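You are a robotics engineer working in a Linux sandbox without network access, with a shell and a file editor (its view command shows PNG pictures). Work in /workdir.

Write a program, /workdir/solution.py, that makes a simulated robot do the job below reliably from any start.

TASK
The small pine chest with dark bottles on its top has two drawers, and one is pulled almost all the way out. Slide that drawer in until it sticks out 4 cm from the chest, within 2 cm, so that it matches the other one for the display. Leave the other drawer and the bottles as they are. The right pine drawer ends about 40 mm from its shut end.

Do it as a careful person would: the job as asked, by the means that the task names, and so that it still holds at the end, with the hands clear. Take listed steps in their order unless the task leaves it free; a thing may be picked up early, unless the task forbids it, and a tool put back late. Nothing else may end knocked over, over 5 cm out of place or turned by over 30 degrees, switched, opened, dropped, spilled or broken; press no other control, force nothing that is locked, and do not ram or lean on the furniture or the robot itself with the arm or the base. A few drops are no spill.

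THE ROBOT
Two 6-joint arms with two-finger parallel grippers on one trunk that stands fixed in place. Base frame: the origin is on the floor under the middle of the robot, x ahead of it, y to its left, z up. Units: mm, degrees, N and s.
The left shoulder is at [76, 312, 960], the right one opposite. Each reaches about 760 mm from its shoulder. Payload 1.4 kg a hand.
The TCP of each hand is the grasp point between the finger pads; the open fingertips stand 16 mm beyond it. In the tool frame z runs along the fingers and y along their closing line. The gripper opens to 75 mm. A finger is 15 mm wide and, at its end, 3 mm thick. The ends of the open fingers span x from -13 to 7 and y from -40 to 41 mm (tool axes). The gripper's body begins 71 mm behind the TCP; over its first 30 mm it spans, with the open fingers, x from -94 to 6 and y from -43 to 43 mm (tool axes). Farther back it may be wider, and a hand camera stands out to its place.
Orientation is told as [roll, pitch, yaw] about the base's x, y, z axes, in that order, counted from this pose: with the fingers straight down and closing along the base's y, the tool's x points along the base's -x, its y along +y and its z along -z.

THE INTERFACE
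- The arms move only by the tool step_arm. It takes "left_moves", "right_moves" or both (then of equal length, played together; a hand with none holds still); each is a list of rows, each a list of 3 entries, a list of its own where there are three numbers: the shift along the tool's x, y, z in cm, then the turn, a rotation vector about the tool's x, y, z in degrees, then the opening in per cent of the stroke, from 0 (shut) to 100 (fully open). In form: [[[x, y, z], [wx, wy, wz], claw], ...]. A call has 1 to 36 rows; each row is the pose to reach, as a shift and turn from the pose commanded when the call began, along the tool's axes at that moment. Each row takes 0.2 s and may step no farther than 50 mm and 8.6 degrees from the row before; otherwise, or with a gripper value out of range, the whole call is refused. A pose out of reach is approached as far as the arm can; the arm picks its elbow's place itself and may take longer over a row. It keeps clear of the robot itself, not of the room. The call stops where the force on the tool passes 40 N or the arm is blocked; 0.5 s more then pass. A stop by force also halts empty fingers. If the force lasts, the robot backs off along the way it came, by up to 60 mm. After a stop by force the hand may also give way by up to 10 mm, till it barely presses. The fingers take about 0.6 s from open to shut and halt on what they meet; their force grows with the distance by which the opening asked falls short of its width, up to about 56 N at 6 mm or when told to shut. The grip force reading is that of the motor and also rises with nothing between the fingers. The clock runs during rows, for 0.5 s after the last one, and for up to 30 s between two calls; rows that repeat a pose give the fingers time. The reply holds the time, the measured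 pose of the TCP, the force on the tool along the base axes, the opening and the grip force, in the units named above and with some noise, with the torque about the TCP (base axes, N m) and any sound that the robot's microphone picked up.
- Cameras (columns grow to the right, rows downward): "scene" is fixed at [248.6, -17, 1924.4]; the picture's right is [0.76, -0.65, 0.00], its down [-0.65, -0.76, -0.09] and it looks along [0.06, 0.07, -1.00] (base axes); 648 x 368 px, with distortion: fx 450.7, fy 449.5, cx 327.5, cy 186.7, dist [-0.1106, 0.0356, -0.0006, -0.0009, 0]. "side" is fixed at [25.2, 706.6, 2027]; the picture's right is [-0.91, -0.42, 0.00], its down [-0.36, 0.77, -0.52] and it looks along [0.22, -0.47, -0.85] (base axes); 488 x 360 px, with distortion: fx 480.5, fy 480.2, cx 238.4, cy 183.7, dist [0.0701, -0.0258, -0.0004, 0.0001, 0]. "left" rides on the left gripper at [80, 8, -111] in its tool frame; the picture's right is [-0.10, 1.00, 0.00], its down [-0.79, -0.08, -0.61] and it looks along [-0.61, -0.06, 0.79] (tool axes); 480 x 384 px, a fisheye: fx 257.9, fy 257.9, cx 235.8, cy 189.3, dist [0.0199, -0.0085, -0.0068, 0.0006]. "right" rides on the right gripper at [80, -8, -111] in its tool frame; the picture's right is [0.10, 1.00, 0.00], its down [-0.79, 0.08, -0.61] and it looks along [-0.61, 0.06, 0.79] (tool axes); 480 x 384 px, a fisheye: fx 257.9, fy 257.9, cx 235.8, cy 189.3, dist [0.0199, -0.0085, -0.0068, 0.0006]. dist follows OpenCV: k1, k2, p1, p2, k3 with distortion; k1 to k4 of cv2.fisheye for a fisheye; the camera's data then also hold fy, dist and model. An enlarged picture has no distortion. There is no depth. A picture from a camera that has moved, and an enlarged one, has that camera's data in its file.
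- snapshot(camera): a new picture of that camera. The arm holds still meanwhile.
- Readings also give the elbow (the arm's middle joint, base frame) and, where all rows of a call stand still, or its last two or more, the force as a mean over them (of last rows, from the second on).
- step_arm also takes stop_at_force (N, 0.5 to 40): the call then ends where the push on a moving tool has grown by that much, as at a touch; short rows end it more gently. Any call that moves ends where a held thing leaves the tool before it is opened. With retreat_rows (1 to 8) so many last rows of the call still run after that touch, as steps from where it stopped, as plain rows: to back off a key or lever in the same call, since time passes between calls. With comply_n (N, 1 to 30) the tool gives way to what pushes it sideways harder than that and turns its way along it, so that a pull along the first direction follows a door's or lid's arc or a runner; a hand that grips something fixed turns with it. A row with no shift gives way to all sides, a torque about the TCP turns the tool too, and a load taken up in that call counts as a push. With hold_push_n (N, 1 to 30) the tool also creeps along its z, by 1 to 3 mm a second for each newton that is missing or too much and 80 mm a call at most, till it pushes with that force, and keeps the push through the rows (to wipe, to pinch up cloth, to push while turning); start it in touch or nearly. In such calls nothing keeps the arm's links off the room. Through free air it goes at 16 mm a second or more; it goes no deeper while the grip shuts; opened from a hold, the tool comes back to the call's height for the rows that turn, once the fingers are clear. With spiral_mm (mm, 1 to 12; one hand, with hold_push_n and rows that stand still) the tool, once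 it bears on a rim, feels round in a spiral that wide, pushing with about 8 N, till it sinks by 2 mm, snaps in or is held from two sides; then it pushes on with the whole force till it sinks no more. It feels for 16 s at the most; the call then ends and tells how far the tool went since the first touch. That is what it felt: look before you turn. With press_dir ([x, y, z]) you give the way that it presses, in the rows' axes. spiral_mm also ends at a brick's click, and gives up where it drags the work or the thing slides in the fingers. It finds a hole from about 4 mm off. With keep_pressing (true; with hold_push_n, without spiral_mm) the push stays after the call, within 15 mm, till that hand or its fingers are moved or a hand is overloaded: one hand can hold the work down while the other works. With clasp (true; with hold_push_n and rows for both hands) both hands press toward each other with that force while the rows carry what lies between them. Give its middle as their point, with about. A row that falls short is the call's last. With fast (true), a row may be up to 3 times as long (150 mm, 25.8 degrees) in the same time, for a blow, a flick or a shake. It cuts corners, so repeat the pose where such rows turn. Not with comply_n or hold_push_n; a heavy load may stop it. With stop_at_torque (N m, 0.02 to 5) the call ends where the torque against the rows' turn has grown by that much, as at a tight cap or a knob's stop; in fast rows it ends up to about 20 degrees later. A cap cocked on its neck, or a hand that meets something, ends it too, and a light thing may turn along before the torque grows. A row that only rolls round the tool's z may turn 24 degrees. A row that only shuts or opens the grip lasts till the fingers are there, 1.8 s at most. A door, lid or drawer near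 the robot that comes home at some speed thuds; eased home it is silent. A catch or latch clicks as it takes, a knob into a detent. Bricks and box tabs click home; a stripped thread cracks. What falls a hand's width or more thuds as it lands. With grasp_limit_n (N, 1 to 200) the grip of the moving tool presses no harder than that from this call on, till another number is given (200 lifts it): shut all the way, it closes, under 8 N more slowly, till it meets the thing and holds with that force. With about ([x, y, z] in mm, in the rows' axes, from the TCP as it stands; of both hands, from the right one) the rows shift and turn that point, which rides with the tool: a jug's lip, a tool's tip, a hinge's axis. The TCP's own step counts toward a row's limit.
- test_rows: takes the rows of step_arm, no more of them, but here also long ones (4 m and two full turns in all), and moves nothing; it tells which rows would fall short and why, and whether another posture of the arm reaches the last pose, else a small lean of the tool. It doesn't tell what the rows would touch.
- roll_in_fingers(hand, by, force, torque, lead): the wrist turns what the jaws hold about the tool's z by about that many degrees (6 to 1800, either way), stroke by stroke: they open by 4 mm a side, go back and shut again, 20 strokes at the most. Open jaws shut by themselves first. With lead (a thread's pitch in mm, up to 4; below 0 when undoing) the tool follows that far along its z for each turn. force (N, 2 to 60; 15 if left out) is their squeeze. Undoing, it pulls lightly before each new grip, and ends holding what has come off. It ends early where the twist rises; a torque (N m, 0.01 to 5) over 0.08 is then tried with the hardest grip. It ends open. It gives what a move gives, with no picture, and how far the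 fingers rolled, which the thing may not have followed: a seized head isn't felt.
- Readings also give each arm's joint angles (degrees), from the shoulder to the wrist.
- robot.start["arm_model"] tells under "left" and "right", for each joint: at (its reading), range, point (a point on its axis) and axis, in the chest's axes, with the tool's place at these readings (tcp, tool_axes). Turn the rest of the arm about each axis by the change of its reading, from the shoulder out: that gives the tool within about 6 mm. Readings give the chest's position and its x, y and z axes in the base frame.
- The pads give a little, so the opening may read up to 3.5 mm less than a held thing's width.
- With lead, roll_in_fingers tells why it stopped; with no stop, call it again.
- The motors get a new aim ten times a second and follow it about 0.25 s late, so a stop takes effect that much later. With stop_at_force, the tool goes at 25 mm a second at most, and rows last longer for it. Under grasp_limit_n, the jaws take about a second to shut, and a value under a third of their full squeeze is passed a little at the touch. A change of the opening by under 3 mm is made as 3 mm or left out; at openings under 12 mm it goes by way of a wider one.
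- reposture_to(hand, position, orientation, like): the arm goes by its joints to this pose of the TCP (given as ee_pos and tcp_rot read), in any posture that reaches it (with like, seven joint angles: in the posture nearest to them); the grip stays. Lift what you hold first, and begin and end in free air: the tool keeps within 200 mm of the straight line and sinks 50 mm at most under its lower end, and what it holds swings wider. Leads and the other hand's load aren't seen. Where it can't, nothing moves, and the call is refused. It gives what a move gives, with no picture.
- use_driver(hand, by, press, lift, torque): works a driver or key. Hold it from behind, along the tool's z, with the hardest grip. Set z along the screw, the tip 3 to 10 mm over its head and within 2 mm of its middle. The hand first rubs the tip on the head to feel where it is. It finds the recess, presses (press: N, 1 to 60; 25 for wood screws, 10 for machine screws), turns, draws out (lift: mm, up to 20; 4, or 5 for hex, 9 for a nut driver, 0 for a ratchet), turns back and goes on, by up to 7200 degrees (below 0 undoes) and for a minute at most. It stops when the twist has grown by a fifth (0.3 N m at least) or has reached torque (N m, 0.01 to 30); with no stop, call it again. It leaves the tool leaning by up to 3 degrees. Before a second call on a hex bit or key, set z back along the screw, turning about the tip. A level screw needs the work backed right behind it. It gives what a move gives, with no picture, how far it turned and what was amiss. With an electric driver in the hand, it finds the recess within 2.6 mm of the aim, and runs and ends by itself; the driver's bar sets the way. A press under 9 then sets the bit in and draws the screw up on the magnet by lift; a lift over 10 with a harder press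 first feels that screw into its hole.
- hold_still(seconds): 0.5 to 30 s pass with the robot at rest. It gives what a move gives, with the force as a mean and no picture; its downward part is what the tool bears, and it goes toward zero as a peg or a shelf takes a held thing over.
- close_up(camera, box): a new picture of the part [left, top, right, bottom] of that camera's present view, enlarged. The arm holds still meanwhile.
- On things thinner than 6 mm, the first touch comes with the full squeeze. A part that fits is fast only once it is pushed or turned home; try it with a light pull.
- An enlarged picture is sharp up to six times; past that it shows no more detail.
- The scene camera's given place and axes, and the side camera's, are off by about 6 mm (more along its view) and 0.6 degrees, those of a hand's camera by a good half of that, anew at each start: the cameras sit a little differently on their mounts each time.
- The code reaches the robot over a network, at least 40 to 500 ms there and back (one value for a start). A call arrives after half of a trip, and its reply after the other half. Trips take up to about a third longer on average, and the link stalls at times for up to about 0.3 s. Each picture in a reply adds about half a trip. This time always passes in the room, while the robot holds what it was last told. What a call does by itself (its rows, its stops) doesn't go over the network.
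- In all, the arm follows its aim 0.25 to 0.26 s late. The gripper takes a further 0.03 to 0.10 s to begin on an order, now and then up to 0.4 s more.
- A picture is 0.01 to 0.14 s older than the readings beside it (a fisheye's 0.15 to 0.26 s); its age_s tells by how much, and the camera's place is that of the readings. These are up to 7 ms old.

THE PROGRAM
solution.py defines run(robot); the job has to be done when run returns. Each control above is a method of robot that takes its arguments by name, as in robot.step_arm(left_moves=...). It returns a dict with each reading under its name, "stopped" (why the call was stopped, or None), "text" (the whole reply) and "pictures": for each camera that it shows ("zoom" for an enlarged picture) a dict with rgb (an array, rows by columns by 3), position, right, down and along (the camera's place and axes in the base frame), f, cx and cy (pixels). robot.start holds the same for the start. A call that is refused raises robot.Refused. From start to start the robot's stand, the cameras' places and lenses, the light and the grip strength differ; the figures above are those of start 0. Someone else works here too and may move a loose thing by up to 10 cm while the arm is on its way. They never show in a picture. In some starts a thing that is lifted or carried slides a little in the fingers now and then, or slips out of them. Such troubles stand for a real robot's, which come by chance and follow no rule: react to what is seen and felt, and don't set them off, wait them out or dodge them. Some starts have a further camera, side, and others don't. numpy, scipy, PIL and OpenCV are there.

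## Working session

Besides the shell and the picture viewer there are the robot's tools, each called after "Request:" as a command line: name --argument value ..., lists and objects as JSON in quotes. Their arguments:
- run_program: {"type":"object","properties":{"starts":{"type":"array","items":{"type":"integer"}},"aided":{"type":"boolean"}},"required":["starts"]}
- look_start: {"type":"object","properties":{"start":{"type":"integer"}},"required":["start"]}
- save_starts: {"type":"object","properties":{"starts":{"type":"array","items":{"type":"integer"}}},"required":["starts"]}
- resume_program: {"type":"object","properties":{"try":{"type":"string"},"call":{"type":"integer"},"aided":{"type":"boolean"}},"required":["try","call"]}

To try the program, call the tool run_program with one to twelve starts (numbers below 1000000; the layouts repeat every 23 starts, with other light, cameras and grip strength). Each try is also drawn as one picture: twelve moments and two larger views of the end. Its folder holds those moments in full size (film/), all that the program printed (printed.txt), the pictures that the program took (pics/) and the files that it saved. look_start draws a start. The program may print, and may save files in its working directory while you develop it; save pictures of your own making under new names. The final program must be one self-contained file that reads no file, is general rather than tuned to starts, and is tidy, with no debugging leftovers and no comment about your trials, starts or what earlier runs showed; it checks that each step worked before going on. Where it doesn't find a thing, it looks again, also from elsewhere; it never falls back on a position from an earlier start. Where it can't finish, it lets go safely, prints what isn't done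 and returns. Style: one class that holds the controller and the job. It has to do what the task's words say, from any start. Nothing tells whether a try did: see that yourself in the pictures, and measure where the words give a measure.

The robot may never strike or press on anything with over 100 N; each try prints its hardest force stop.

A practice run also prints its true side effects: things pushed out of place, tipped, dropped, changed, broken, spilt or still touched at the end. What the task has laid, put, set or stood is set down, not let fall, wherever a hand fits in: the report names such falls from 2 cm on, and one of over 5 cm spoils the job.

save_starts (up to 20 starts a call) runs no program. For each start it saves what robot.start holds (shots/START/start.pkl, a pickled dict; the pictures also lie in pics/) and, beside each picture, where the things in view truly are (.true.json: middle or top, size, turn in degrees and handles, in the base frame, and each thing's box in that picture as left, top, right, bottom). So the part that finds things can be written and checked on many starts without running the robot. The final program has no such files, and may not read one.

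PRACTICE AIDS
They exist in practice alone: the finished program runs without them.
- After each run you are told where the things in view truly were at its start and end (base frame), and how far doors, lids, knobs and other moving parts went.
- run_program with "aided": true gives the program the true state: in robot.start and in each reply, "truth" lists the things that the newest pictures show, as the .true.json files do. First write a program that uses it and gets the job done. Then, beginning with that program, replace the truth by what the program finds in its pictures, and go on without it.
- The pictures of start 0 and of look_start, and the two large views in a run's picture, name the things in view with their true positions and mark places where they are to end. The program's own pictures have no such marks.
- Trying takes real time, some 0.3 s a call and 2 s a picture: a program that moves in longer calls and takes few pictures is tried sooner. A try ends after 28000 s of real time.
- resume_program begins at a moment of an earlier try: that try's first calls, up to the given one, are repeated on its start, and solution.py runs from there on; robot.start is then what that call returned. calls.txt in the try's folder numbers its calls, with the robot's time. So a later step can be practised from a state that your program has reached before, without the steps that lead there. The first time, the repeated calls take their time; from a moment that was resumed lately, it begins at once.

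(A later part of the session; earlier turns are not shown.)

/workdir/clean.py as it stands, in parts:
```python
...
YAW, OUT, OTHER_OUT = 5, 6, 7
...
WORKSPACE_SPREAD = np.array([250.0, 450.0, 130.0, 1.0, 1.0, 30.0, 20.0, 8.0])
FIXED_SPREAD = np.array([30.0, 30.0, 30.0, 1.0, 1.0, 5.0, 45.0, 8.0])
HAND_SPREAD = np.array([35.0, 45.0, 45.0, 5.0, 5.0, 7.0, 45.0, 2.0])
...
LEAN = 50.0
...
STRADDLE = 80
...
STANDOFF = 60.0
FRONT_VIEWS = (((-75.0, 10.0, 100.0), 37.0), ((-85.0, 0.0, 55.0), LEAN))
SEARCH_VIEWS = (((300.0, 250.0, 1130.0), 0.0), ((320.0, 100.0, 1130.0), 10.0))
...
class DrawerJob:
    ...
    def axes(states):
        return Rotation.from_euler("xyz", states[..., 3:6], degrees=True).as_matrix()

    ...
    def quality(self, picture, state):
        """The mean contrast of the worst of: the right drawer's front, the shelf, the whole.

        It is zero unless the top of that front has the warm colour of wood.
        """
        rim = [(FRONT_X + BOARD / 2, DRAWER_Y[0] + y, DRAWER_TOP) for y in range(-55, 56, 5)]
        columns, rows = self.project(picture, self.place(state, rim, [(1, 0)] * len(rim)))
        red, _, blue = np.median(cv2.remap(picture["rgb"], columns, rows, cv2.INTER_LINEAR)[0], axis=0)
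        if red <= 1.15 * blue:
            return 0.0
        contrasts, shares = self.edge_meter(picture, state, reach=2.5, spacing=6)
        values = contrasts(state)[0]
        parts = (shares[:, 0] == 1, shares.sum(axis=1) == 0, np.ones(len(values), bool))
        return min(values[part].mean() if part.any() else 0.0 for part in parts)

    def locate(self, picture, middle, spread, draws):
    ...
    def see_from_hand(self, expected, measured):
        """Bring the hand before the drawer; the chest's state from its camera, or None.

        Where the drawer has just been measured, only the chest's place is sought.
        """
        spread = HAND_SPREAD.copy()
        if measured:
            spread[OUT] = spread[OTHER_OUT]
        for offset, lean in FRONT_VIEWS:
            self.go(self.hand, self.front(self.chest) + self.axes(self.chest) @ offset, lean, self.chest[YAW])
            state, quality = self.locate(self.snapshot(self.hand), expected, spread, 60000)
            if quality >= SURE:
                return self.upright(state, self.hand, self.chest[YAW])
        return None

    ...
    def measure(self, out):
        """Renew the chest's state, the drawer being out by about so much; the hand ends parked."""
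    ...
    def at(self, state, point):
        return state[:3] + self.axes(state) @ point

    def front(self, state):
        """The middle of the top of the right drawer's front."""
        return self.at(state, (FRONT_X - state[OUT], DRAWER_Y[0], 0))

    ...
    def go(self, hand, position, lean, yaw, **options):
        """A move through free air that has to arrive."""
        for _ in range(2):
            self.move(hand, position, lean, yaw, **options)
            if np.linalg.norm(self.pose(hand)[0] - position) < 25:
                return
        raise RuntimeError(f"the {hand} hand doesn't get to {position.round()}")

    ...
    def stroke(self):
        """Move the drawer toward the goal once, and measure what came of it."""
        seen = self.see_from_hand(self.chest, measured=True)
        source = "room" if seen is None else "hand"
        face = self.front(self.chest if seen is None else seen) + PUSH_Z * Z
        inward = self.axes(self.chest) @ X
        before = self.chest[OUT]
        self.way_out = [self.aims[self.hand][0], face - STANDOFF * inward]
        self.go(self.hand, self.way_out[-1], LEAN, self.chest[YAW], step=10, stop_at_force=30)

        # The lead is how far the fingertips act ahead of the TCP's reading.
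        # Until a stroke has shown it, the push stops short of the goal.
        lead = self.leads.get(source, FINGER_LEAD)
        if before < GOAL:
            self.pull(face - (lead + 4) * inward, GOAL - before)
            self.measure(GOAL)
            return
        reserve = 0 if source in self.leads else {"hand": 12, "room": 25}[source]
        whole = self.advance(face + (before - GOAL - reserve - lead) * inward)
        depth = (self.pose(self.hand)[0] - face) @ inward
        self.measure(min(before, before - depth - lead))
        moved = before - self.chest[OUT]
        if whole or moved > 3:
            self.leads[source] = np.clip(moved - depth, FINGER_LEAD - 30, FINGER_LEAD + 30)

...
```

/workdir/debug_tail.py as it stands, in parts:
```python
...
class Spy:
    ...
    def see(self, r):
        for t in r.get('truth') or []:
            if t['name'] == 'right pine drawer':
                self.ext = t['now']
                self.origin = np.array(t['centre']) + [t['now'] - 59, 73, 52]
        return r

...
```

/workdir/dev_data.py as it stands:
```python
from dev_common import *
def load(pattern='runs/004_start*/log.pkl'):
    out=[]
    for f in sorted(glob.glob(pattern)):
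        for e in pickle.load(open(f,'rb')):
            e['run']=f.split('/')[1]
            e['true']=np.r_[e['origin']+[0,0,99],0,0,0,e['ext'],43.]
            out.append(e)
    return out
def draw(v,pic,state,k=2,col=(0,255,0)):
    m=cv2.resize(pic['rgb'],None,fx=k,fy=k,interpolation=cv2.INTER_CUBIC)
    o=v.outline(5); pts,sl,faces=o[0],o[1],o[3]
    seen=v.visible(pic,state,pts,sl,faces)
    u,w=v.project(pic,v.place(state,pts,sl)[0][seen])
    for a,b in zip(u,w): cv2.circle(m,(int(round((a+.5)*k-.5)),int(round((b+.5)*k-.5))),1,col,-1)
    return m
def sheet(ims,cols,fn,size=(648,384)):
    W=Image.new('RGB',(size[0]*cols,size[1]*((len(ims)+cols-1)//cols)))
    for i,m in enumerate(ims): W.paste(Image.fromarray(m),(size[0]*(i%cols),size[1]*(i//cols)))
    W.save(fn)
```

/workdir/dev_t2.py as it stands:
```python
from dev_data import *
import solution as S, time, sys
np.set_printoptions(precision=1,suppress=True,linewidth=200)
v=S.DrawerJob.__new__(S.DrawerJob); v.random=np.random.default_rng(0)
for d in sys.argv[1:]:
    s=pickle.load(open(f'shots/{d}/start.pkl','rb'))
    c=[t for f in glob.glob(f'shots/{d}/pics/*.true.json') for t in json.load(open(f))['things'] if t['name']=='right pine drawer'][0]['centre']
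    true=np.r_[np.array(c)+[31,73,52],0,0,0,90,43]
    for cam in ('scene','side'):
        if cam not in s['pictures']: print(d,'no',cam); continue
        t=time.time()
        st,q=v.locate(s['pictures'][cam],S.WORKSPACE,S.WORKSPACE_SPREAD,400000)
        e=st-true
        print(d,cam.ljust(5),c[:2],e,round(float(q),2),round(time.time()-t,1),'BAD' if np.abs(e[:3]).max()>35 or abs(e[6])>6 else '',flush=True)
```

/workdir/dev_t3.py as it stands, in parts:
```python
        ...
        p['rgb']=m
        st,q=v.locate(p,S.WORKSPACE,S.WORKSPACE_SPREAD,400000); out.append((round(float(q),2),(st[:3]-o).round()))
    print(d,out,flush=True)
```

```bash
cd /workdir && python - <<'EOF'
s=open('clean.py').read()
def rep(a,b):
    global s
    assert s.count(a)==1,(a,s.count(a))
    s=s.replace(a,b)
rep("FIXED_SPREAD = np.array([30.0, 30.0, 30.0, 1.0, 1.0, 5.0, 45.0, 8.0])","FIXED_SPREAD = np.array([30.0, 30.0, 30.0, 1.0, 1.0, 5.0, 45.0, 4.0])")
rep("FRONT_VIEWS = (((-75.0, 10.0, 100.0), 37.0), ((-85.0, 0.0, 55.0), LEAN))",
    "FRONT_VIEWS = (((-170.0, -63.0, 90.0), 41.0), ((-180.0, -73.0, 55.0), LEAN))")
rep("""        for offset, lean in FRONT_VIEWS:
            self.go(self.hand, self.front(self.chest) + self.axes(self.chest) @ offset, lean, self.chest[YAW])
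""","""        for point, lean in FRONT_VIEWS:
            self.go(self.hand, self.at(self.chest, point), lean, self.chest[YAW])
""")
rep("""        It is zero unless the top of that front has the warm colour of wood.
""","""        A quarter of each may lie outside the picture. The quality is zero unless
        the top of that front has the warm colour of wood.
""")
rep("""        parts = (shares[:, 0] == 1, shares.sum(axis=1) == 0, np.ones(len(values), bool))
        return min(values[part].mean() if part.any() else 0.0 for part in parts)
""","""        parts = (values[shares[:, 0] == 1], values[shares.sum(axis=1) == 0], values)
        return min(part.sum() / max(np.count_nonzero(part), 0.75 * len(part), 1) for part in parts)
""")
rep("""        seen = self.see_from_hand(self.chest, measured=True)
        source =""","""        seen = self.see_from_hand(self.chest, measured=True)
        if seen is None:
            self.measure(self.chest[OUT])
            seen = self.see_from_hand(self.chest, measured=True)
        source =""")
open('clean.py','w').write(s)
EOF
cp clean.py solution.py
sed -i 's/S.WORKSPACE,S.WORKSPACE_SPREAD/np.r_[S.WORKSPACE,90,40],S.WORKSPACE_SPREAD/' dev_t2.py dev_t3.py
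export OMP_NUM_THREADS=1
(python dev_t2.py $(seq 0 31) > t2.out 2>&1 &) ; timeout 560 python dev_t3.py > t3.out 2>&1; cat t3.out; sleep 5; cat t2.out
```

```text
004_start0 z0_scene  [  5.4   9.9 -10.7   0.6  -0.2  -0.5  -0.2  -0.1] 0.77 0.5 
004_start0 z0_side   [ 3.5  0.1 -5.3 -0.3 -0.8 -0.2 -0.3  0.2] 0.63 0.8 
004_start0 hf0       [ 1.1 12.5 12.7  4.7 -1.8 -2.6 -7.  -1. ] 0.71 1.0 [ 2.9 17.   0. ]
004_start0 z1_scene  [  5.8  10.2 -12.3   0.6  -0.2  -0.6  -0.3   0. ] 0.81 0.7 
004_start0 z1_side   [ 4.5 -1.1 -7.6 -0.4 -0.9 -0.3 -0.3  0.2] 0.69 0.8 
004_start0 hf1       [-0.5 11.6 12.3  4.5 -2.5 -2.6 -6.7 -1.1] 0.78 1.1 [ 0.5 14.9 -0.8]
004_start0 z2_scene  [ 4.1  9.5 -7.1  0.1 -0.3 -0.7 -0.7 -0.4] 0.83 0.6 
004_start0 z2_side   [ 4.4 -1.3 -8.3 -0.3 -0.7 -0.2 -0.5 -0.4] 0.73 0.7 
004_start1 z0_scene  [ 1.8 -0.3 -8.7  0.  -0.3  0.1  0.4 -0.3] 0.81 0.5 
004_start1 z0_side   [ 11.1  14.9 -12.9   0.5  -0.1   0.6   1.4   1.4] 0.63 0.9 
004_start1 hf0       [  4.  -15.2  -2.4   4.   -0.7  -5.6  -6.5  -1.5] 0.74 1.1 [ 3.1 -1.9 -9.8]
004_start1 z1_scene  [ 1.8 -0.3 -9.4 -0.  -0.3  0.1  0.1 -0.5] 0.84 0.6 
004_start1 z1_side   [ 10.1  10.8 -10.5   0.2  -0.7  -0.1   0.6   1.6] 0.66 0.7 
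004_start1 hf1       [  1.3 -13.9  -1.6   4.2  -0.8  -7.1  -9.6  -0.8] 0.73 1.1 [ 1.5  0.9 -9.5]
004_start1 z2_scene  [ 0.8 -0.4 -7.9  0.  -0.4 -0.  -0.8 -0.9] 0.85 0.7 
004_start1 z2_side   [ 11.3  15.8 -13.9   0.6  -0.5   0.7   0.2   0.6] 0.68 0.7 
004_start2 z0_scene  [14.3  3.4  3.1  0.6 -1.1  0.5 -0.7 -0.5] 0.77 0.7 
004_start2 z0_side   [-2.5 -5.2  1.2 -0.5 -1.  -0.5 -0.5  0.5] 0.65 0.5 
004_start2 hf0       [-6.7 -0.2  4.2  0.6 -2.9 -2.9 -7.5 -1.7] 0.73 1.0 [-5.3  7.2 -4.7]
004_start2 z1_scene  [14.5  3.5  2.8  0.7 -1.1  0.4 -0.7 -0.4] 0.79 0.6 
004_start2 z1_side   [-2.7 -5.1  1.1 -0.4 -1.  -0.2 -0.2 -0.1] 0.7 0.8 
004_start2 hf1       [-6.8 -0.2  3.8  0.9 -2.9 -3.5 -7.5 -0.6] 0.75 1.2 [-6.2  7.6 -4.2]
004_start2 z2_scene  [13.9  3.3  4.5  0.2 -1.1  0.5 -0.8 -0.8] 0.83 0.5 
004_start2 z2_side   [-1.8 -5.8 -0.4 -0.6 -0.9 -0.4 -0.1  0.1] 0.75 0.7 
004_start4 z0_scene  [ 2.3  5.7  1.2 -0.2  0.2 -0.4 -0.7  0.5] 0.9 0.7 
004_start4 z0_side   [ 7.9  2.4 -1.7  0.4 -1.3  0.1  0.3  1.3] 0.79 0.7 
004_start4 hf0       [  4.5 -10.1 -16.8  -5.1  -0.4  -0.5  -8.5  -0.9] 0.65 1.1 [ 12.1  -3.7 -11.8]
004_start4 z1_scene  [ 2.8  4.5 -3.9 -0.1  0.4 -0.2  0.3  0.8] 0.89 0.6 
004_start4 z1_side   [  6.1   2.1  14.8   0.6  -0.5   2.4 -76.6  -7.9] 0.0 0.7 
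004_start4 hf1       [  2.  -10.7 -17.7  -5.1  -0.4  -1.   -9.6  -1. ] 0.7 1.0 [ 10.1  -3.  -12.5]
004_start4 z2_scene  [ 2.6  4.6 -4.8 -0.8  0.3 -0.3  0.2  0.4] 0.91 0.7 
004_start4 z2_side   [ 19.   -6.5  10.2   1.   -0.2  -2.6 -40.2  -1.5] 0.0 0.7 
negatives
0 [(0.0, array([289.,  24., -46.])), (0.16, array([281.,  -1., -99.])), (0.31, array([35.,  8., -5.]))]
1 [(0.2, array([194.,  57., -66.])), (0.0, array([169., 203., 101.])), (0.0, array([-120.,  153., -107.]))]
2 [(0.0, array([226., 170., -73.])), (0.0, array([197.,  82.,  41.])), (0.46, array([ 36.,   2., -10.]))]
3 [(0.29, array([207.,  62.,  -8.])), (0.0, array([214., 267.,  76.])), (0.36, array([ -5., -12.,  -9.]))]
4 [(0.08, array([ 136., -160.,   76.])), (0.33, array([ 14., -48.,  98.])), (0.07, array([-123.,  157.,  -91.]))]
5 [(0.29, array([238.,  92., -11.])), (0.0, array([144., 113.,  81.])), (0.41, array([ 43.,  10., -16.]))]
6 [(0.21, array([237., 105., -17.])), (0.0, array([134., -66.,  74.])), (0.45, array([-21.,  -9., -12.]))]
7 [(0.0, array([200., 153., -38.])), (0.0, array([224., -38.,  15.])), (0.14, array([ 191., -169.,  -63.]))]
8 [(0.0, array([223., 177., -89.])), (0.0, array([212.,  88.,  22.])), (0.38, array([51., 24.,  4.]))]
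9 [(0.25, array([ 241., -137., -117.])), (0.14, array([158., 101.,  68.])), (0.4, array([14., -6.,  5.]))]
10 [(0.13, array([153., -76.,  79.])), (0.0, array([-191.,  363.,   -4.])), (0.0, array([-126.,  313.,  -47.]))]
11 [(0.27, array([228.,  61., -68.])), (0.0, array([295., -13., -97.])), (0.0, array([-10., -36., -30.]))]
0 scene [514.0, 37.0] [  4.8  11.  -10.5   0.5   0.1  -0.3  -0.5  -1.1] 0.72 3.2 
0 side  [514.0, 37.0] [ 0.6  3.1  2.  -0.1 -0.5 -0.3 -1.4 -0.9] 0.58 3.1 
1 scene [564.0, -13.0] [ 0.3  0.2 -5.9  0.1 -0.1  0.1 -0.6 -1.4] 0.77 2.9 
1 side  [564.0, -13.0] [ 11.4  17.2 -13.9   0.6   0.3   0.9   1.9   0.6] 0.59 2.9 
2 scene [514.0, -13.0] [12.7  4.6  5.7  0.1 -0.6  0.6 -1.5 -1.4] 0.61 3.0 
2 side  [514.0, -13.0] [-5.9 -2.6  7.5 -0.1 -0.8 -0.6 -2.2 -0.6] 0.63 3.3 
3 scene [514.0, 37.0] [  9.8 -18.5  -1.9  -0.1  -0.3   0.7   0.   -1. ] 0.83 3.1 
3 side  [514.0, 37.0] [  4.   16.8 -11.5   0.7   0.5   0.5   0.5  -0.4] 0.5 2.9 
4 scene [564.0, -13.0] [ 2.6  4.  -3.5 -0.4  0.2 -0.3 -0.3 -0.2] 0.89 2.3 
4 side  [564.0, -13.0] [ 4.4  1.   1.3  0.  -0.7  0.3 -0.9 -0.7] 0.75 2.8 
5 scene [514.0, -13.0] [  5.4  -4.2 -20.2   0.    0.    0.4  -0.   -1.1] 0.7 3.0 
5 side  [514.0, -13.0] [-4.8  0.4 -1.4 -0.2 -0.5 -0.6 -1.1 -0.2] 0.52 3.1 
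6 scene [514.0, 37.0] [-2.8 -0.2 -9.   0.1  0.1  0.6 -0.3 -1.3] 0.73 3.1 
6 side  [514.0, 37.0] [  2.3   9.8 -12.1   0.1  -0.1   0.3  -0.7  -1. ] 0.65 3.1 
7 scene [564.0, -13.0] [ 9.8 13.7 -5.9  0.6 -0.2  0.3 -0.4 -1. ] 0.69 3.2 
7 side  [564.0, -13.0] [ 6.7 -2.9  0.3 -0.3 -0.9 -0.6 -0.4 -0.2] 0.47 3.2 
8 scene [514.0, -13.0] [ 9.4 -4.5  1.6  0.4 -0.4  0.5 -0.4 -1.2] 0.75 3.1 
8 side  [514.0, -13.0] [ 1.2  8.5  5.6  0.  -0.8 -0.2 -2.5 -0.7] 0.63 2.9 
9 scene [514.0, 37.0] [ 4.5  2.2 -7.1  0.6 -0.2 -0.1 -1.  -1.6] 0.73 2.8 
9 side  [514.0, 37.0] [-0.3  4.7  3.9 -0.4 -0.5 -0.8 -0.8  0.6] 0.63 2.8 
10 scene [564.0, -13.0] [ 5.8 -4.8 -6.  -0.3 -0.3 -0.4  0.  -0.7] 0.49 3.0 
10 side  [564.0, -13.0] [-6.1 11.6  5.1  0.3 -0.3  0.8  0.   0.4] 0.58 2.9 
11 scene [514.0, -13.0] [ 0.5  1.8 -4.9  0.6 -0.4  0.1 -0.4 -0.9] 0.84 2.9 
11 side  [514.0, -13.0] [ 7.8 -6.2  7.3 -0.4 -0.6 -0.5 -1.3 -0.4] 0.55 3.0 
12 scene [514.0, -13.0] [-9.9  1.6 -4.7 -0.   0.6 -0.5 -0.5 -1.2] 0.69 3.1 
12 side  [514.0, -13.0] [-1.8 -2.8  7.1 -0.3 -0.4 -0.1 -1.6 -1.6] 0.61 2.9 
13 scene [514.0, -13.0] [ -3.2  -6.3 -25.3   0.    0.2   0.3  -0.7  -1.8] 0.81 2.8 
13 side  [514.0, -13.0] [-22.6  40.2  29.8   0.8  -0.6   0.8  -4.8  -2.6] 0.29 2.9 BAD
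14 scene [514.0, -13.0] [ 9.5 -2.   0.3  0.3 -0.5  0.4 -1.1 -1.9] 0.75 2.7 
14 side  [514.0, -13.0] [-2.9  4.  -6.5  0.1 -0.   0.4 -1.1 -1.2] 0.68 2.7 
15 scene [514.0, -13.0] [-12.8  -0.1  -7.3   0.2  -0.    0.5  -0.4  -1.3] 0.85 2.8 
15 side  [514.0, -13.0] [ 1.3  3.2 11.1 -0.  -0.7  0.1 -1.6 -1. ] 0.68 2.8 
16 scene [514.0, -13.0] [ 9.5 -4.1 -6.7  0.  -0.6 -0.2 -0.2 -0.5] 0.8 3.0 
16 side  [514.0, -13.0] [  7.8 -22.5 -14.6  -0.3   0.    0.1   1.8  -0.3] 0.41 2.9 
17 scene [514.0, -13.0] [-2.9  2.1 -8.1 -0.2  0.3  0.1 -0.6 -0.7] 0.57 3.0 
17 side  [514.0, -13.0] [-4.5 -3.6 -9.6 -0.5 -0.3 -1.1 -0.9  0.3] 0.5 3.1 
18 scene [514.0, -13.0] [  1.9   7.3 -10.7   0.5  -0.1   0.    0.3  -0.8] 0.77 3.0 
18 side  [514.0, -13.0] [ 4.8  5.7 -7.7 -0.3 -0.5 -0.9 -1.3  0.1] 0.61 3.0 
19 scene [514.0, -13.0] [ 6.  11.9  1.   0.2 -0.2 -0.2 -0.7 -1.6] 0.72 3.0 
19 side  [514.0, -13.0] [ -1.3 -13.5  17.3  -0.8  -0.4  -0.3  -1.8  -1.3] 0.64 2.7 
20 scene [514.0, -13.0] [  5.8  -1.2 -13.1   0.2  -0.3  -0.2  -0.8  -1.5] 0.78 2.8 
20 side  [514.0, -13.0] [ 1.3  8.2  8.7  0.1 -0.6 -0.4 -2.4 -1.5] 0.56 3.0 
21 scene [514.0, -13.0] [  3.2   6.  -10.5   0.3  -0.3   0.9  -0.3  -0.9] 0.81 2.9 
21 side  [514.0, -13.0] [ 5.5  8.2 -4.3  0.4  0.   0.2 -0.3 -0.5] 0.58 2.7 
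22 scene [514.0, -13.0] [  1.6  -4.9 -11.2   0.4   0.3  -0.1  -0.7  -1.6] 0.62 2.9 
22 side  [514.0, -13.0] [10.1 -5.3 -8.8 -0.8 -0.1 -0.3  3.   1.5] 0.53 2.9 
```

```bash
cd /workdir && tail -20 t2.out && cat > mk_fault.py <<'EOF'
import pickle, sys, numpy as np
modes = dict(a.split('=') for a in sys.argv[1:])
table = {}
for n, m in modes.items():
    s = pickle.load(open(f'shots/{n}/start.pkl', 'rb'))
    table[tuple(int(v) for v in np.round(s['pictures']['scene']['position']))] = m
tail = open('debug_tail.py').read().split('def run(robot):\n    Dbg')[0]
tail += f'''
TABLE = {table!r}


class Faulty(Spy):
    def __init__(self, robot):
        key = tuple(int(v) for v in np.round(robot.start['pictures']['scene']['position']))
        self.mode = TABLE.get(key, 'normal').split('+')
        print('MODE', self.mode)
        super().__init__(robot)
        self.start = dict(robot.start)
        self.start['pictures'] = dict(self.start['pictures'])
        if 'noside' in self.mode or 'dark' in self.mode:
            self.start['pictures'].pop('side', None)
        self.spoil(self.start)

    def spoil(self, r):
        for name, p in list((r.get('pictures') or {{}}).items()):
            hand = name in ('left', 'right')
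            if ('dark' in self.mode and not hand) or ('blind' in self.mode and hand):
                r['pictures'][name] = dict(p, rgb=np.random.default_rng(0).integers(60, 70, p['rgb'].shape).astype(np.uint8))
        return r

    def __getattr__(self, name):
        return lambda **k: self.spoil(self.see(getattr(self.r, name)(**k)))


class Job(Dbg):
    pushes = 0
    finds = 0

    def advance(self, target, opening=STRADDLE):
        self.pushes += 1
        if 'over' in self.robot.mode and self.pushes == 1:
            target = target + 32 * X
        return super().advance(target, opening)

    def find_chest(self, outs, fresh):
        state = super().find_chest(outs, fresh)
        self.finds += 1
        if 'moved' in self.robot.mode and self.finds == 1:
            state[:2] += (-30, -90)
        return state

    def lift(self, hand):
        if 'left' in self.robot.mode and self.hand:
            hand = self.hand = 'left'
        return super().lift(hand)


def run(robot):
    Job(Faulty(robot)).run()
'''
open('solution.py', 'w').write(open('clean.py').read() + tail)
EOF
python mk_fault.py 1=noside 10=noside 0=dark 4=dark 11=dark 3=blind 7=blind+noside 12=over 9=left 13=moved && grep -n "^TABLE" solution.py
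```

```text
16 side  [514.0, -13.0] [  7.8 -22.5 -14.6  -0.3   0.    0.1   1.8  -0.3] 0.41 2.9 
17 scene [514.0, -13.0] [-2.9  2.1 -8.1 -0.2  0.3  0.1 -0.6 -0.7] 0.57 3.0 
17 side  [514.0, -13.0] [-4.5 -3.6 -9.6 -0.5 -0.3 -1.1 -0.9  0.3] 0.5 3.1 
18 scene [514.0, -13.0] [  1.9   7.3 -10.7   0.5  -0.1   0.    0.3  -0.8] 0.77 3.0 
18 side  [514.0, -13.0] [ 4.8  5.7 -7.7 -0.3 -0.5 -0.9 -1.3  0.1] 0.61 3.0 
19 scene [514.0, -13.0] [ 6.  11.9  1.   0.2 -0.2 -0.2 -0.7 -1.6] 0.72 3.0 
19 side  [514.0, -13.0] [ -1.3 -13.5  17.3  -0.8  -0.4  -0.3  -1.8  -1.3] 0.64 2.7 
20 scene [514.0, -13.0] [  5.8  -1.2 -13.1   0.2  -0.3  -0.2  -0.8  -1.5] 0.78 2.8 
20 side  [514.0, -13.0] [ 1.3  8.2  8.7  0.1 -0.6 -0.4 -2.4 -1.5] 0.56 3.0 
21 scene [514.0, -13.0] [  3.2   6.  -10.5   0.3  -0.3   0.9  -0.3  -0.9] 0.81 2.9 
21 side  [514.0, -13.0] [ 5.5  8.2 -4.3  0.4  0.   0.2 -0.3 -0.5] 0.58 2.7 
22 scene [514.0, -13.0] [  1.6  -4.9 -11.2   0.4   0.3  -0.1  -0.7  -1.6] 0.62 2.9 
22 side  [514.0, -13.0] [10.1 -5.3 -8.8 -0.8 -0.1 -0.3  3.   1.5] 0.53 2.9 
23 scene [514.0, 37.0] [ 5.9  0.8 -2.4  0.5  0.1  1.   0.2 -1.8] 0.6 2.7 
23 side  [514.0, 37.0] [ 8.9  3.   6.7  0.1 -0.7  0.1 -0.2 -0.3] 0.7 2.6 
24 scene [564.0, -13.0] [ -5.3   5.5 -12.5  -0.1  -0.    0.4  -1.2  -1.9] 0.93 1.9 
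24 side  [564.0, -13.0] [-5.4  2.2 -2.8  0.2 -0.1 -0.1 -0.7 -0.4] 0.73 2.8 
25 scene [514.0, -13.0] [20.3 -9.1 -1.8  0.4 -0.5 -0.5 -0.6 -0.9] 0.72 2.9 
25 side  [514.0, -13.0] [ 6.  -1.9 -3.7 -0.  -0.5 -0.5 -2.1 -0.1] 0.45 3.0 
26 scene [514.0, 37.0] [-15.7   9.1  -8.2   0.7   0.6  -0.3   0.1  -1.3] 0.76 2.8 
502:TABLE = {(239, 37, 1808): 'noside', (440, 153, 1812): 'noside', (249, -17, 1924): 'dark', (532, 165, 1798): 'dark', (15, 46, 1872): 'dark', (62, 33, 1890): 'blind', (347, 6, 1824): 'blind+noside', (293, 64, 1931): 'over', (221, -14, 1928): 'left', (65, 29, 1891): 'moved'}
```

Request:
run_program --starts '[1,10,0,4,11,3,7,12,9,13,14]' --aided true

```text
start 1: the program ran to its end; ended at 55 s after 21 calls; force stops 0; side effects: none; picture: runs/007_start1/film.png
truly, at the start (base frame, mm): right pine drawer middle [564.0, -13.0, 927.0], slid to 90.0 (shut 0.0, open 100.0); kitchen scale tare button middle [374.0, -290.0, 899.0], slid to -0.0 (shut 0.0, open 2.0); kitchen scale middle [460.0, -235.0, 889.0], turned -90.0 degrees; left pine drawer middle [611.0, 133.0, 927.0], slid to 43.0 (shut 0.0, open 100.0); wooden card holder middle [607.0, 148.0, 997.0], turned -88.0 degrees; handwritten sign card middle [610.0, 148.0, 1014.0], turned -88.0 degrees; dropper bottle middle [663.0, 182.0, 1030.0], turned -85.0 degrees; copal resin lump middle [719.0, 332.0, 907.0], turned -44.0 degrees; dropper bottle middle [666.0, 145.0, 1030.0], turned -85.0 degrees; dropper cap middle [663.0, 182.0, 1051.0], turned -85.0 degrees; copal resin lump middle [724.0, 307.0, 909.0], turned -9.0 degrees; wooden card holder middle [609.0, -38.0, 1005.0], turned -72.0 degrees; handwritten sign card middle [609.0, -38.0, 1028.0], turned -72.0 degrees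; dropper bottle middle [667.0, 108.0, 1030.0], turned -90.0 degrees; dropper cap middle [666.0, 145.0, 1051.0], turned -85.0 degrees; dropper bottle middle [703.0, 182.0, 1030.0], turned -161.0 degrees
truly, at the end (base frame, mm): right pine drawer middle [611.0, -13.0, 927.0], slid to 43.6 (shut 0.0, open 100.0); kitchen scale middle [460.0, -235.0, 889.0], turned -90.0 degrees; kitchen scale tare button middle [374.0, -290.0, 899.0], slid to -0.0 (shut 0.0, open 2.0); handwritten sign card middle [609.0, -38.0, 1028.0], turned -72.0 degrees; wooden card holder middle [609.0, -38.0, 1005.0], turned -72.0 degrees; dropper cap middle [650.0, -29.0, 1051.0], turned -141.0 degrees; dropper cap middle [668.0, -61.0, 1051.0], turned -85.0 degrees; dropper bottle middle [650.0, -29.0, 1030.0], turned -141.0 degrees; dropper bottle middle [668.0, -61.0, 1030.0], turned -85.0 degrees; mist cap middle [666.0, 20.0, 1075.0], turned -78.0 degrees; dropper cap middle [703.0, -51.0, 1051.0], turned -142.0 degrees; mist bottle middle [666.0, 20.0, 1030.0], turned -78.0 degrees; dropper bottle middle [703.0, -51.0, 1030.0], turned -142.0 degrees; dropper cap middle [693.0, -16.0, 1051.0], turned -146.0 degrees; dropper bottle middle [693.0, -16.0, 1030.0], turned -146.0 degrees; left pine drawer middle [611.0, 133.0, 927.0], slid to 43.0 (shut 0.0, open 100.0)
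truly, parts that move: right pine drawer slides from 0 (shut) to 100 (open) mm: 90 at the start, 43.6 to 90 on the way, 43.6 at the end; kitchen scale tare button slides from 0 (shut) to 2 (open) mm: -0 at the start, -0 to -0 on the way, -0 at the end; left pine drawer slides from 0 (shut) to 100 (open) mm: 43 at the start, 43 to 43 on the way, 43 at the end
MODE ['noside']
  fit raw [ 239.   37. 1808.] [595.2  60.1 973.2   0.3  -0.2   0.1  89.4  41.5] 0.77 true 90.0
  fit zoom [ 239.   37. 1808.] [596.4  59.7 970.6   0.1  -0.4   0.1  90.2  42.5] 0.82 true 90.0
  move right [ 305.4 -299.7 1010. ] 10 0 -> [305.6, -299.3, 1005.8] [0.0, 0.7, -2.1] j4 73.1 60.0 
  move right [ 381.8 -170.7 1070.6] 32 25 -> [379.7, -172.6, 1070.5] [-1.5, -1.4, -0.7] j4 61.8 60.0 
The drawer sticks out 90 mm.
  move right [ 426.5   -3.6 1060.6] 41 0 -> [425.5, -5.3, 1061.6] [-6.4, -6.8, -6.1] j4 62.8 60.0 
  fit hand [ 292.  -14. 1091.] [601.   44.6 974.4   3.6   0.2  -4.5  89.8  42.9] 0.81 true 90.0
  move right [445.1 -20.2 933.2] 50 0 -> [443.6, -17.6, 935.7] [0.7, 0.7, 1.1] j4 18.5 60.0 
  move right [524.7 -20.1 933.2] 50 0 -> [520.4, -19.6, 934.0] [-8.7, -6.2, -1.5] j4 20.6 60.0 
  move right [527.6 -20.1 933.2] 50 0 -> [523.3, -19.3, 934.6] [-4.6, -2.2, 0.3] j4 20.9 60.0 
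  move right [445.1 -20.2 933.2] 50 0 -> [445.7, -20.0, 928.7] [3.6, 2.3, 1.0] j4 18.3 60.0 
  move right [ 426.5   -3.6 1060.6] 50 0 -> [426.2, -5.5, 1061.1] [-1.6, -3.1, -3.3] j4 48.6 60.0 
  move right [ 381.8 -170.7 1070.6] 32 25 -> [383.7, -169.2, 1068.5] [1.9, 0.9, 0.8] j4 60.6 60.0 
  fit zoom [ 239.   37. 1808.] [596.4  59.7 970.    0.   -0.4   0.1  55.   42.2] 0.85 true 55.2
  leads {'hand': np.float64(16.972841114909187)}
The drawer sticks out 55 mm.
  move right [ 426.5   -3.7 1060. ] 41 0 -> [425.7, -4.4, 1061.9] [-3.8, -5.0, -3.9] j4 62.9 60.0 
  fit hand [ 293.  -14. 1092.] [599.3  44.3 975.    3.5  -0.5  -5.   54.7  42.4] 0.85 true 55.2
  move right [476.9 -19.1 931.7] 50 0 -> [474.9, -17.3, 936.1] [0.7, 1.4, 1.6] j4 18.0 60.0 
  move right [536.9 -19.  931.7] 50 0 -> [531.5, -18.3, 933.7] [-5.0, -3.1, -0.9] j4 21.0 60.0 
  move right [540.3 -19.  931.7] 50 0 -> [535.0, -17.6, 933.1] [-5.7, -3.0, -1.3] j4 21.2 60.0 
  move right [476.9 -19.1 931.7] 50 0 -> [476.9, -19.6, 926.0] [3.2, 2.4, 0.2] j4 18.2 60.0 
  move right [ 426.5   -3.7 1060. ] 50 0 -> [426.8, -3.6, 1051.0] [0.8, -0.8, -3.0] j4 48.0 60.0 
  move right [ 381.8 -170.7 1070. ] 32 25 -> [383.6, -168.0, 1067.8] [0.2, 1.0, -0.1] j4 60.4 60.0 
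  fit zoom [ 239.   37. 1808.] [596.5  59.6 969.9   0.   -0.4   0.1  43.5  42.2] 0.86 true 43.6
  leads {'hand': np.float64(13.38184330128029)}
The drawer sticks out 43 mm.
Done: the right drawer sticks out 43 mm, the left one 42 mm.

start 10: the program ran to its end; ended at 52 s after 21 calls; force stops 0; side effects: none; picture: runs/007_start10/film.png
truly, at the start (base frame, mm): right pine drawer middle [564.0, -13.0, 927.0], slid to 90.0 (shut 0.0, open 100.0); kitchen scale tare button middle [374.0, -290.0, 899.0], slid to -0.0 (shut 0.0, open 2.0); kitchen scale middle [460.0, -235.0, 889.0], turned -90.0 degrees; left pine drawer middle [611.0, 133.0, 927.0], slid to 43.0 (shut 0.0, open 100.0); wooden card holder middle [607.0, 148.0, 997.0], turned -88.0 degrees; handwritten sign card middle [610.0, 148.0, 1014.0], turned -88.0 degrees; dropper bottle middle [663.0, 182.0, 1030.0], turned -85.0 degrees; dropper bottle middle [666.0, 145.0, 1030.0], turned -85.0 degrees; dropper cap middle [663.0, 182.0, 1051.0], turned -85.0 degrees; wooden card holder middle [609.0, -38.0, 1005.0], turned -72.0 degrees; handwritten sign card middle [609.0, -38.0, 1028.0], turned -72.0 degrees; dropper cap middle [666.0, 145.0, 1051.0], turned -85.0 degrees; dropper bottle middle [667.0, 108.0, 1030.0], turned -90.0 degrees; dropper bottle middle [703.0, 182.0, 1030.0], turned -161.0 degrees; dropper bottle middle [648.0, 70.0, 1041.0], turned -87.0 degrees; black marble bowl middle [743.0, 321.0, 903.0], turned -90.0 degrees
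truly, at the end (base frame, mm): right pine drawer middle [611.0, -13.0, 927.0], slid to 43.7 (shut 0.0, open 100.0); kitchen scale middle [460.0, -235.0, 889.0], turned -90.0 degrees; kitchen scale tare button middle [374.0, -290.0, 899.0], slid to -0.0 (shut 0.0, open 2.0); handwritten sign card middle [609.0, -38.0, 1028.0], turned -72.0 degrees; wooden card holder middle [609.0, -38.0, 1005.0], turned -72.0 degrees; dropper cap middle [650.0, -29.0, 1051.0], turned -141.0 degrees; dropper bottle middle [650.0, -29.0, 1030.0], turned -141.0 degrees; dropper cap middle [668.0, -61.0, 1051.0], turned -85.0 degrees; dropper bottle middle [668.0, -61.0, 1030.0], turned -85.0 degrees; mist cap middle [666.0, 20.0, 1075.0], turned -78.0 degrees; dropper cap middle [703.0, -51.0, 1051.0], turned -142.0 degrees; mist bottle middle [666.0, 20.0, 1030.0], turned -78.0 degrees; dropper bottle middle [703.0, -51.0, 1030.0], turned -142.0 degrees; dropper cap middle [693.0, -16.0, 1051.0], turned -146.0 degrees; dropper bottle middle [693.0, -16.0, 1030.0], turned -146.0 degrees; left pine drawer middle [611.0, 133.0, 927.0], slid to 43.0 (shut 0.0, open 100.0)
truly, parts that move: right pine drawer slides from 0 (shut) to 100 (open) mm: 90 at the start, 43.7 to 90 on the way, 43.7 at the end; kitchen scale tare button slides from 0 (shut) to 2 (open) mm: -0 at the start, -0 to -0 on the way, -0 at the end; left pine drawer slides from 0 (shut) to 100 (open) mm: 43 at the start, 43 to 43 on the way, 43 at the end
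MODE ['noside']
  fit raw [ 440.  153. 1812.] [600.8  55.3 973.1  -0.5  -0.3  -0.5  90.   42.2] 0.5 true 90.0
  fit zoom [ 440.  153. 1812.] [604.7  53.8 951.6  -0.5  -0.3  -0.6  92.3  43.7] 0.54 true 90.0
  move right [ 304.8 -301.2 1010. ] 10 0 -> [305.3, -300.0, 1005.4] [0.0, -0.7, -1.9] j4 72.8 60.0 
  move right [ 387.4 -174.  1051.6] 32 24 -> [384.0, -176.4, 1050.7] [-2.8, -1.7, -2.1] j4 56.9 60.0 
The drawer sticks out 92 mm.
  move right [ 434.1   -7.5 1041.6] 41 -1 -> [434.7, -9.4, 1043.8] [1.5, 1.4, 1.8] j4 58.7 60.0 
  fit hand [ 302.  -17. 1074.] [599.5  56.3 961.6  -3.9   0.3   2.7  91.6  43.8] 0.74 true 90.0
  move right [449.2 -19.4 928.6] 50 -1 -> [448.4, -17.4, 928.8] [0.4, 1.6, 1.3] j4 17.7 60.0 
  move right [530.4 -20.2 928.6] 50 -1 -> [525.9, -19.7, 929.5] [-6.9, -3.1, -1.7] j4 20.2 60.0 
  move right [534.  -20.3 928.6] 50 -1 -> [528.9, -19.8, 929.9] [-5.6, -3.3, 0.1] j4 20.5 60.0 
  move right [449.2 -19.4 928.6] 50 -1 -> [450.3, -19.2, 923.8] [2.8, 3.3, 0.2] j4 17.6 60.0 
  move right [ 434.1   -7.5 1041.6] 50 -1 -> [433.7, -8.5, 1034.6] [0.0, -0.6, -1.6] j4 43.3 60.0 
  move right [ 387.4 -174.  1051.6] 32 24 -> [388.2, -174.0, 1047.1] [0.8, 1.7, 0.3] j4 56.4 60.0 
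  fit zoom [ 440.  153. 1812.] [604.3  53.8 954.   -0.6  -0.4  -0.6  53.1  43.6] 0.58 true 52.4
  leads {'hand': np.float64(19.590821119164175)}
The drawer sticks out 53 mm.
  move right [ 433.6   -7.3 1044. ] 41 -1 -> [432.5, -9.3, 1044.9] [-3.6, -4.9, -3.4] j4 59.0 60.0 
  fit hand [ 300.  -17. 1076.] [597.7  56.7 962.3  -4.   -0.9   2.2  52.8  43.8] 0.83 true 52.4
  move right [483.8 -17.5 926. ] 50 -1 -> [482.6, -14.2, 933.2] [0.8, 0.1, 2.0] j4 18.6 60.0 
  move right [538.6 -18.1 926. ] 50 -1 -> [533.8, -17.0, 927.4] [-6.4, -3.4, -0.7] j4 20.6 60.0 
  move right [542.1 -18.1 926. ] 50 -1 -> [537.4, -16.5, 927.7] [-5.2, -3.8, -1.1] j4 20.9 60.0 
  move right [483.8 -17.5 926. ] 50 -1 -> [484.4, -17.9, 920.5] [4.6, 1.7, 0.5] j4 17.8 60.0 
  move right [ 433.6   -7.3 1044. ] 50 -1 -> [435.4, -7.4, 1035.6] [0.7, -0.6, -2.3] j4 44.2 60.0 
  move right [ 386.8 -173.8 1054. ] 32 24 -> [389.3, -172.1, 1052.5] [1.2, 1.1, 1.0] j4 57.0 60.0 
  fit zoom [ 440.  153. 1812.] [603.2  54.2 960.   -0.8  -0.4  -0.5  43.9  43.1] 0.65 true 43.7
  leads {'hand': np.float64(15.58229390301091)}
The drawer sticks out 44 mm.
Done: the right drawer sticks out 44 mm, the left one 43 mm.

start 0: the program ran to its end; ended at 67 s after 28 calls; force stops 0; side effects: none; picture: runs/007_start0/film.png
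truly, at the start (base frame, mm): right pine drawer middle [514.0, 37.0, 927.0], slid to 90.0 (shut 0.0, open 100.0); kitchen scale tare button middle [324.0, -240.0, 899.0], slid to -0.0 (shut 0.0, open 2.0); kitchen scale middle [410.0, -185.0, 889.0], turned -90.0 degrees; wooden card holder middle [557.0, 198.0, 997.0], turned -88.0 degrees; handwritten sign card middle [560.0, 198.0, 1014.0], turned -88.0 degrees; left pine drawer middle [561.0, 183.0, 927.0], slid to 43.0 (shut 0.0, open 100.0); dropper bottle middle [613.0, 232.0, 1030.0], turned -85.0 degrees; dropper cap middle [613.0, 232.0, 1051.0], turned -85.0 degrees
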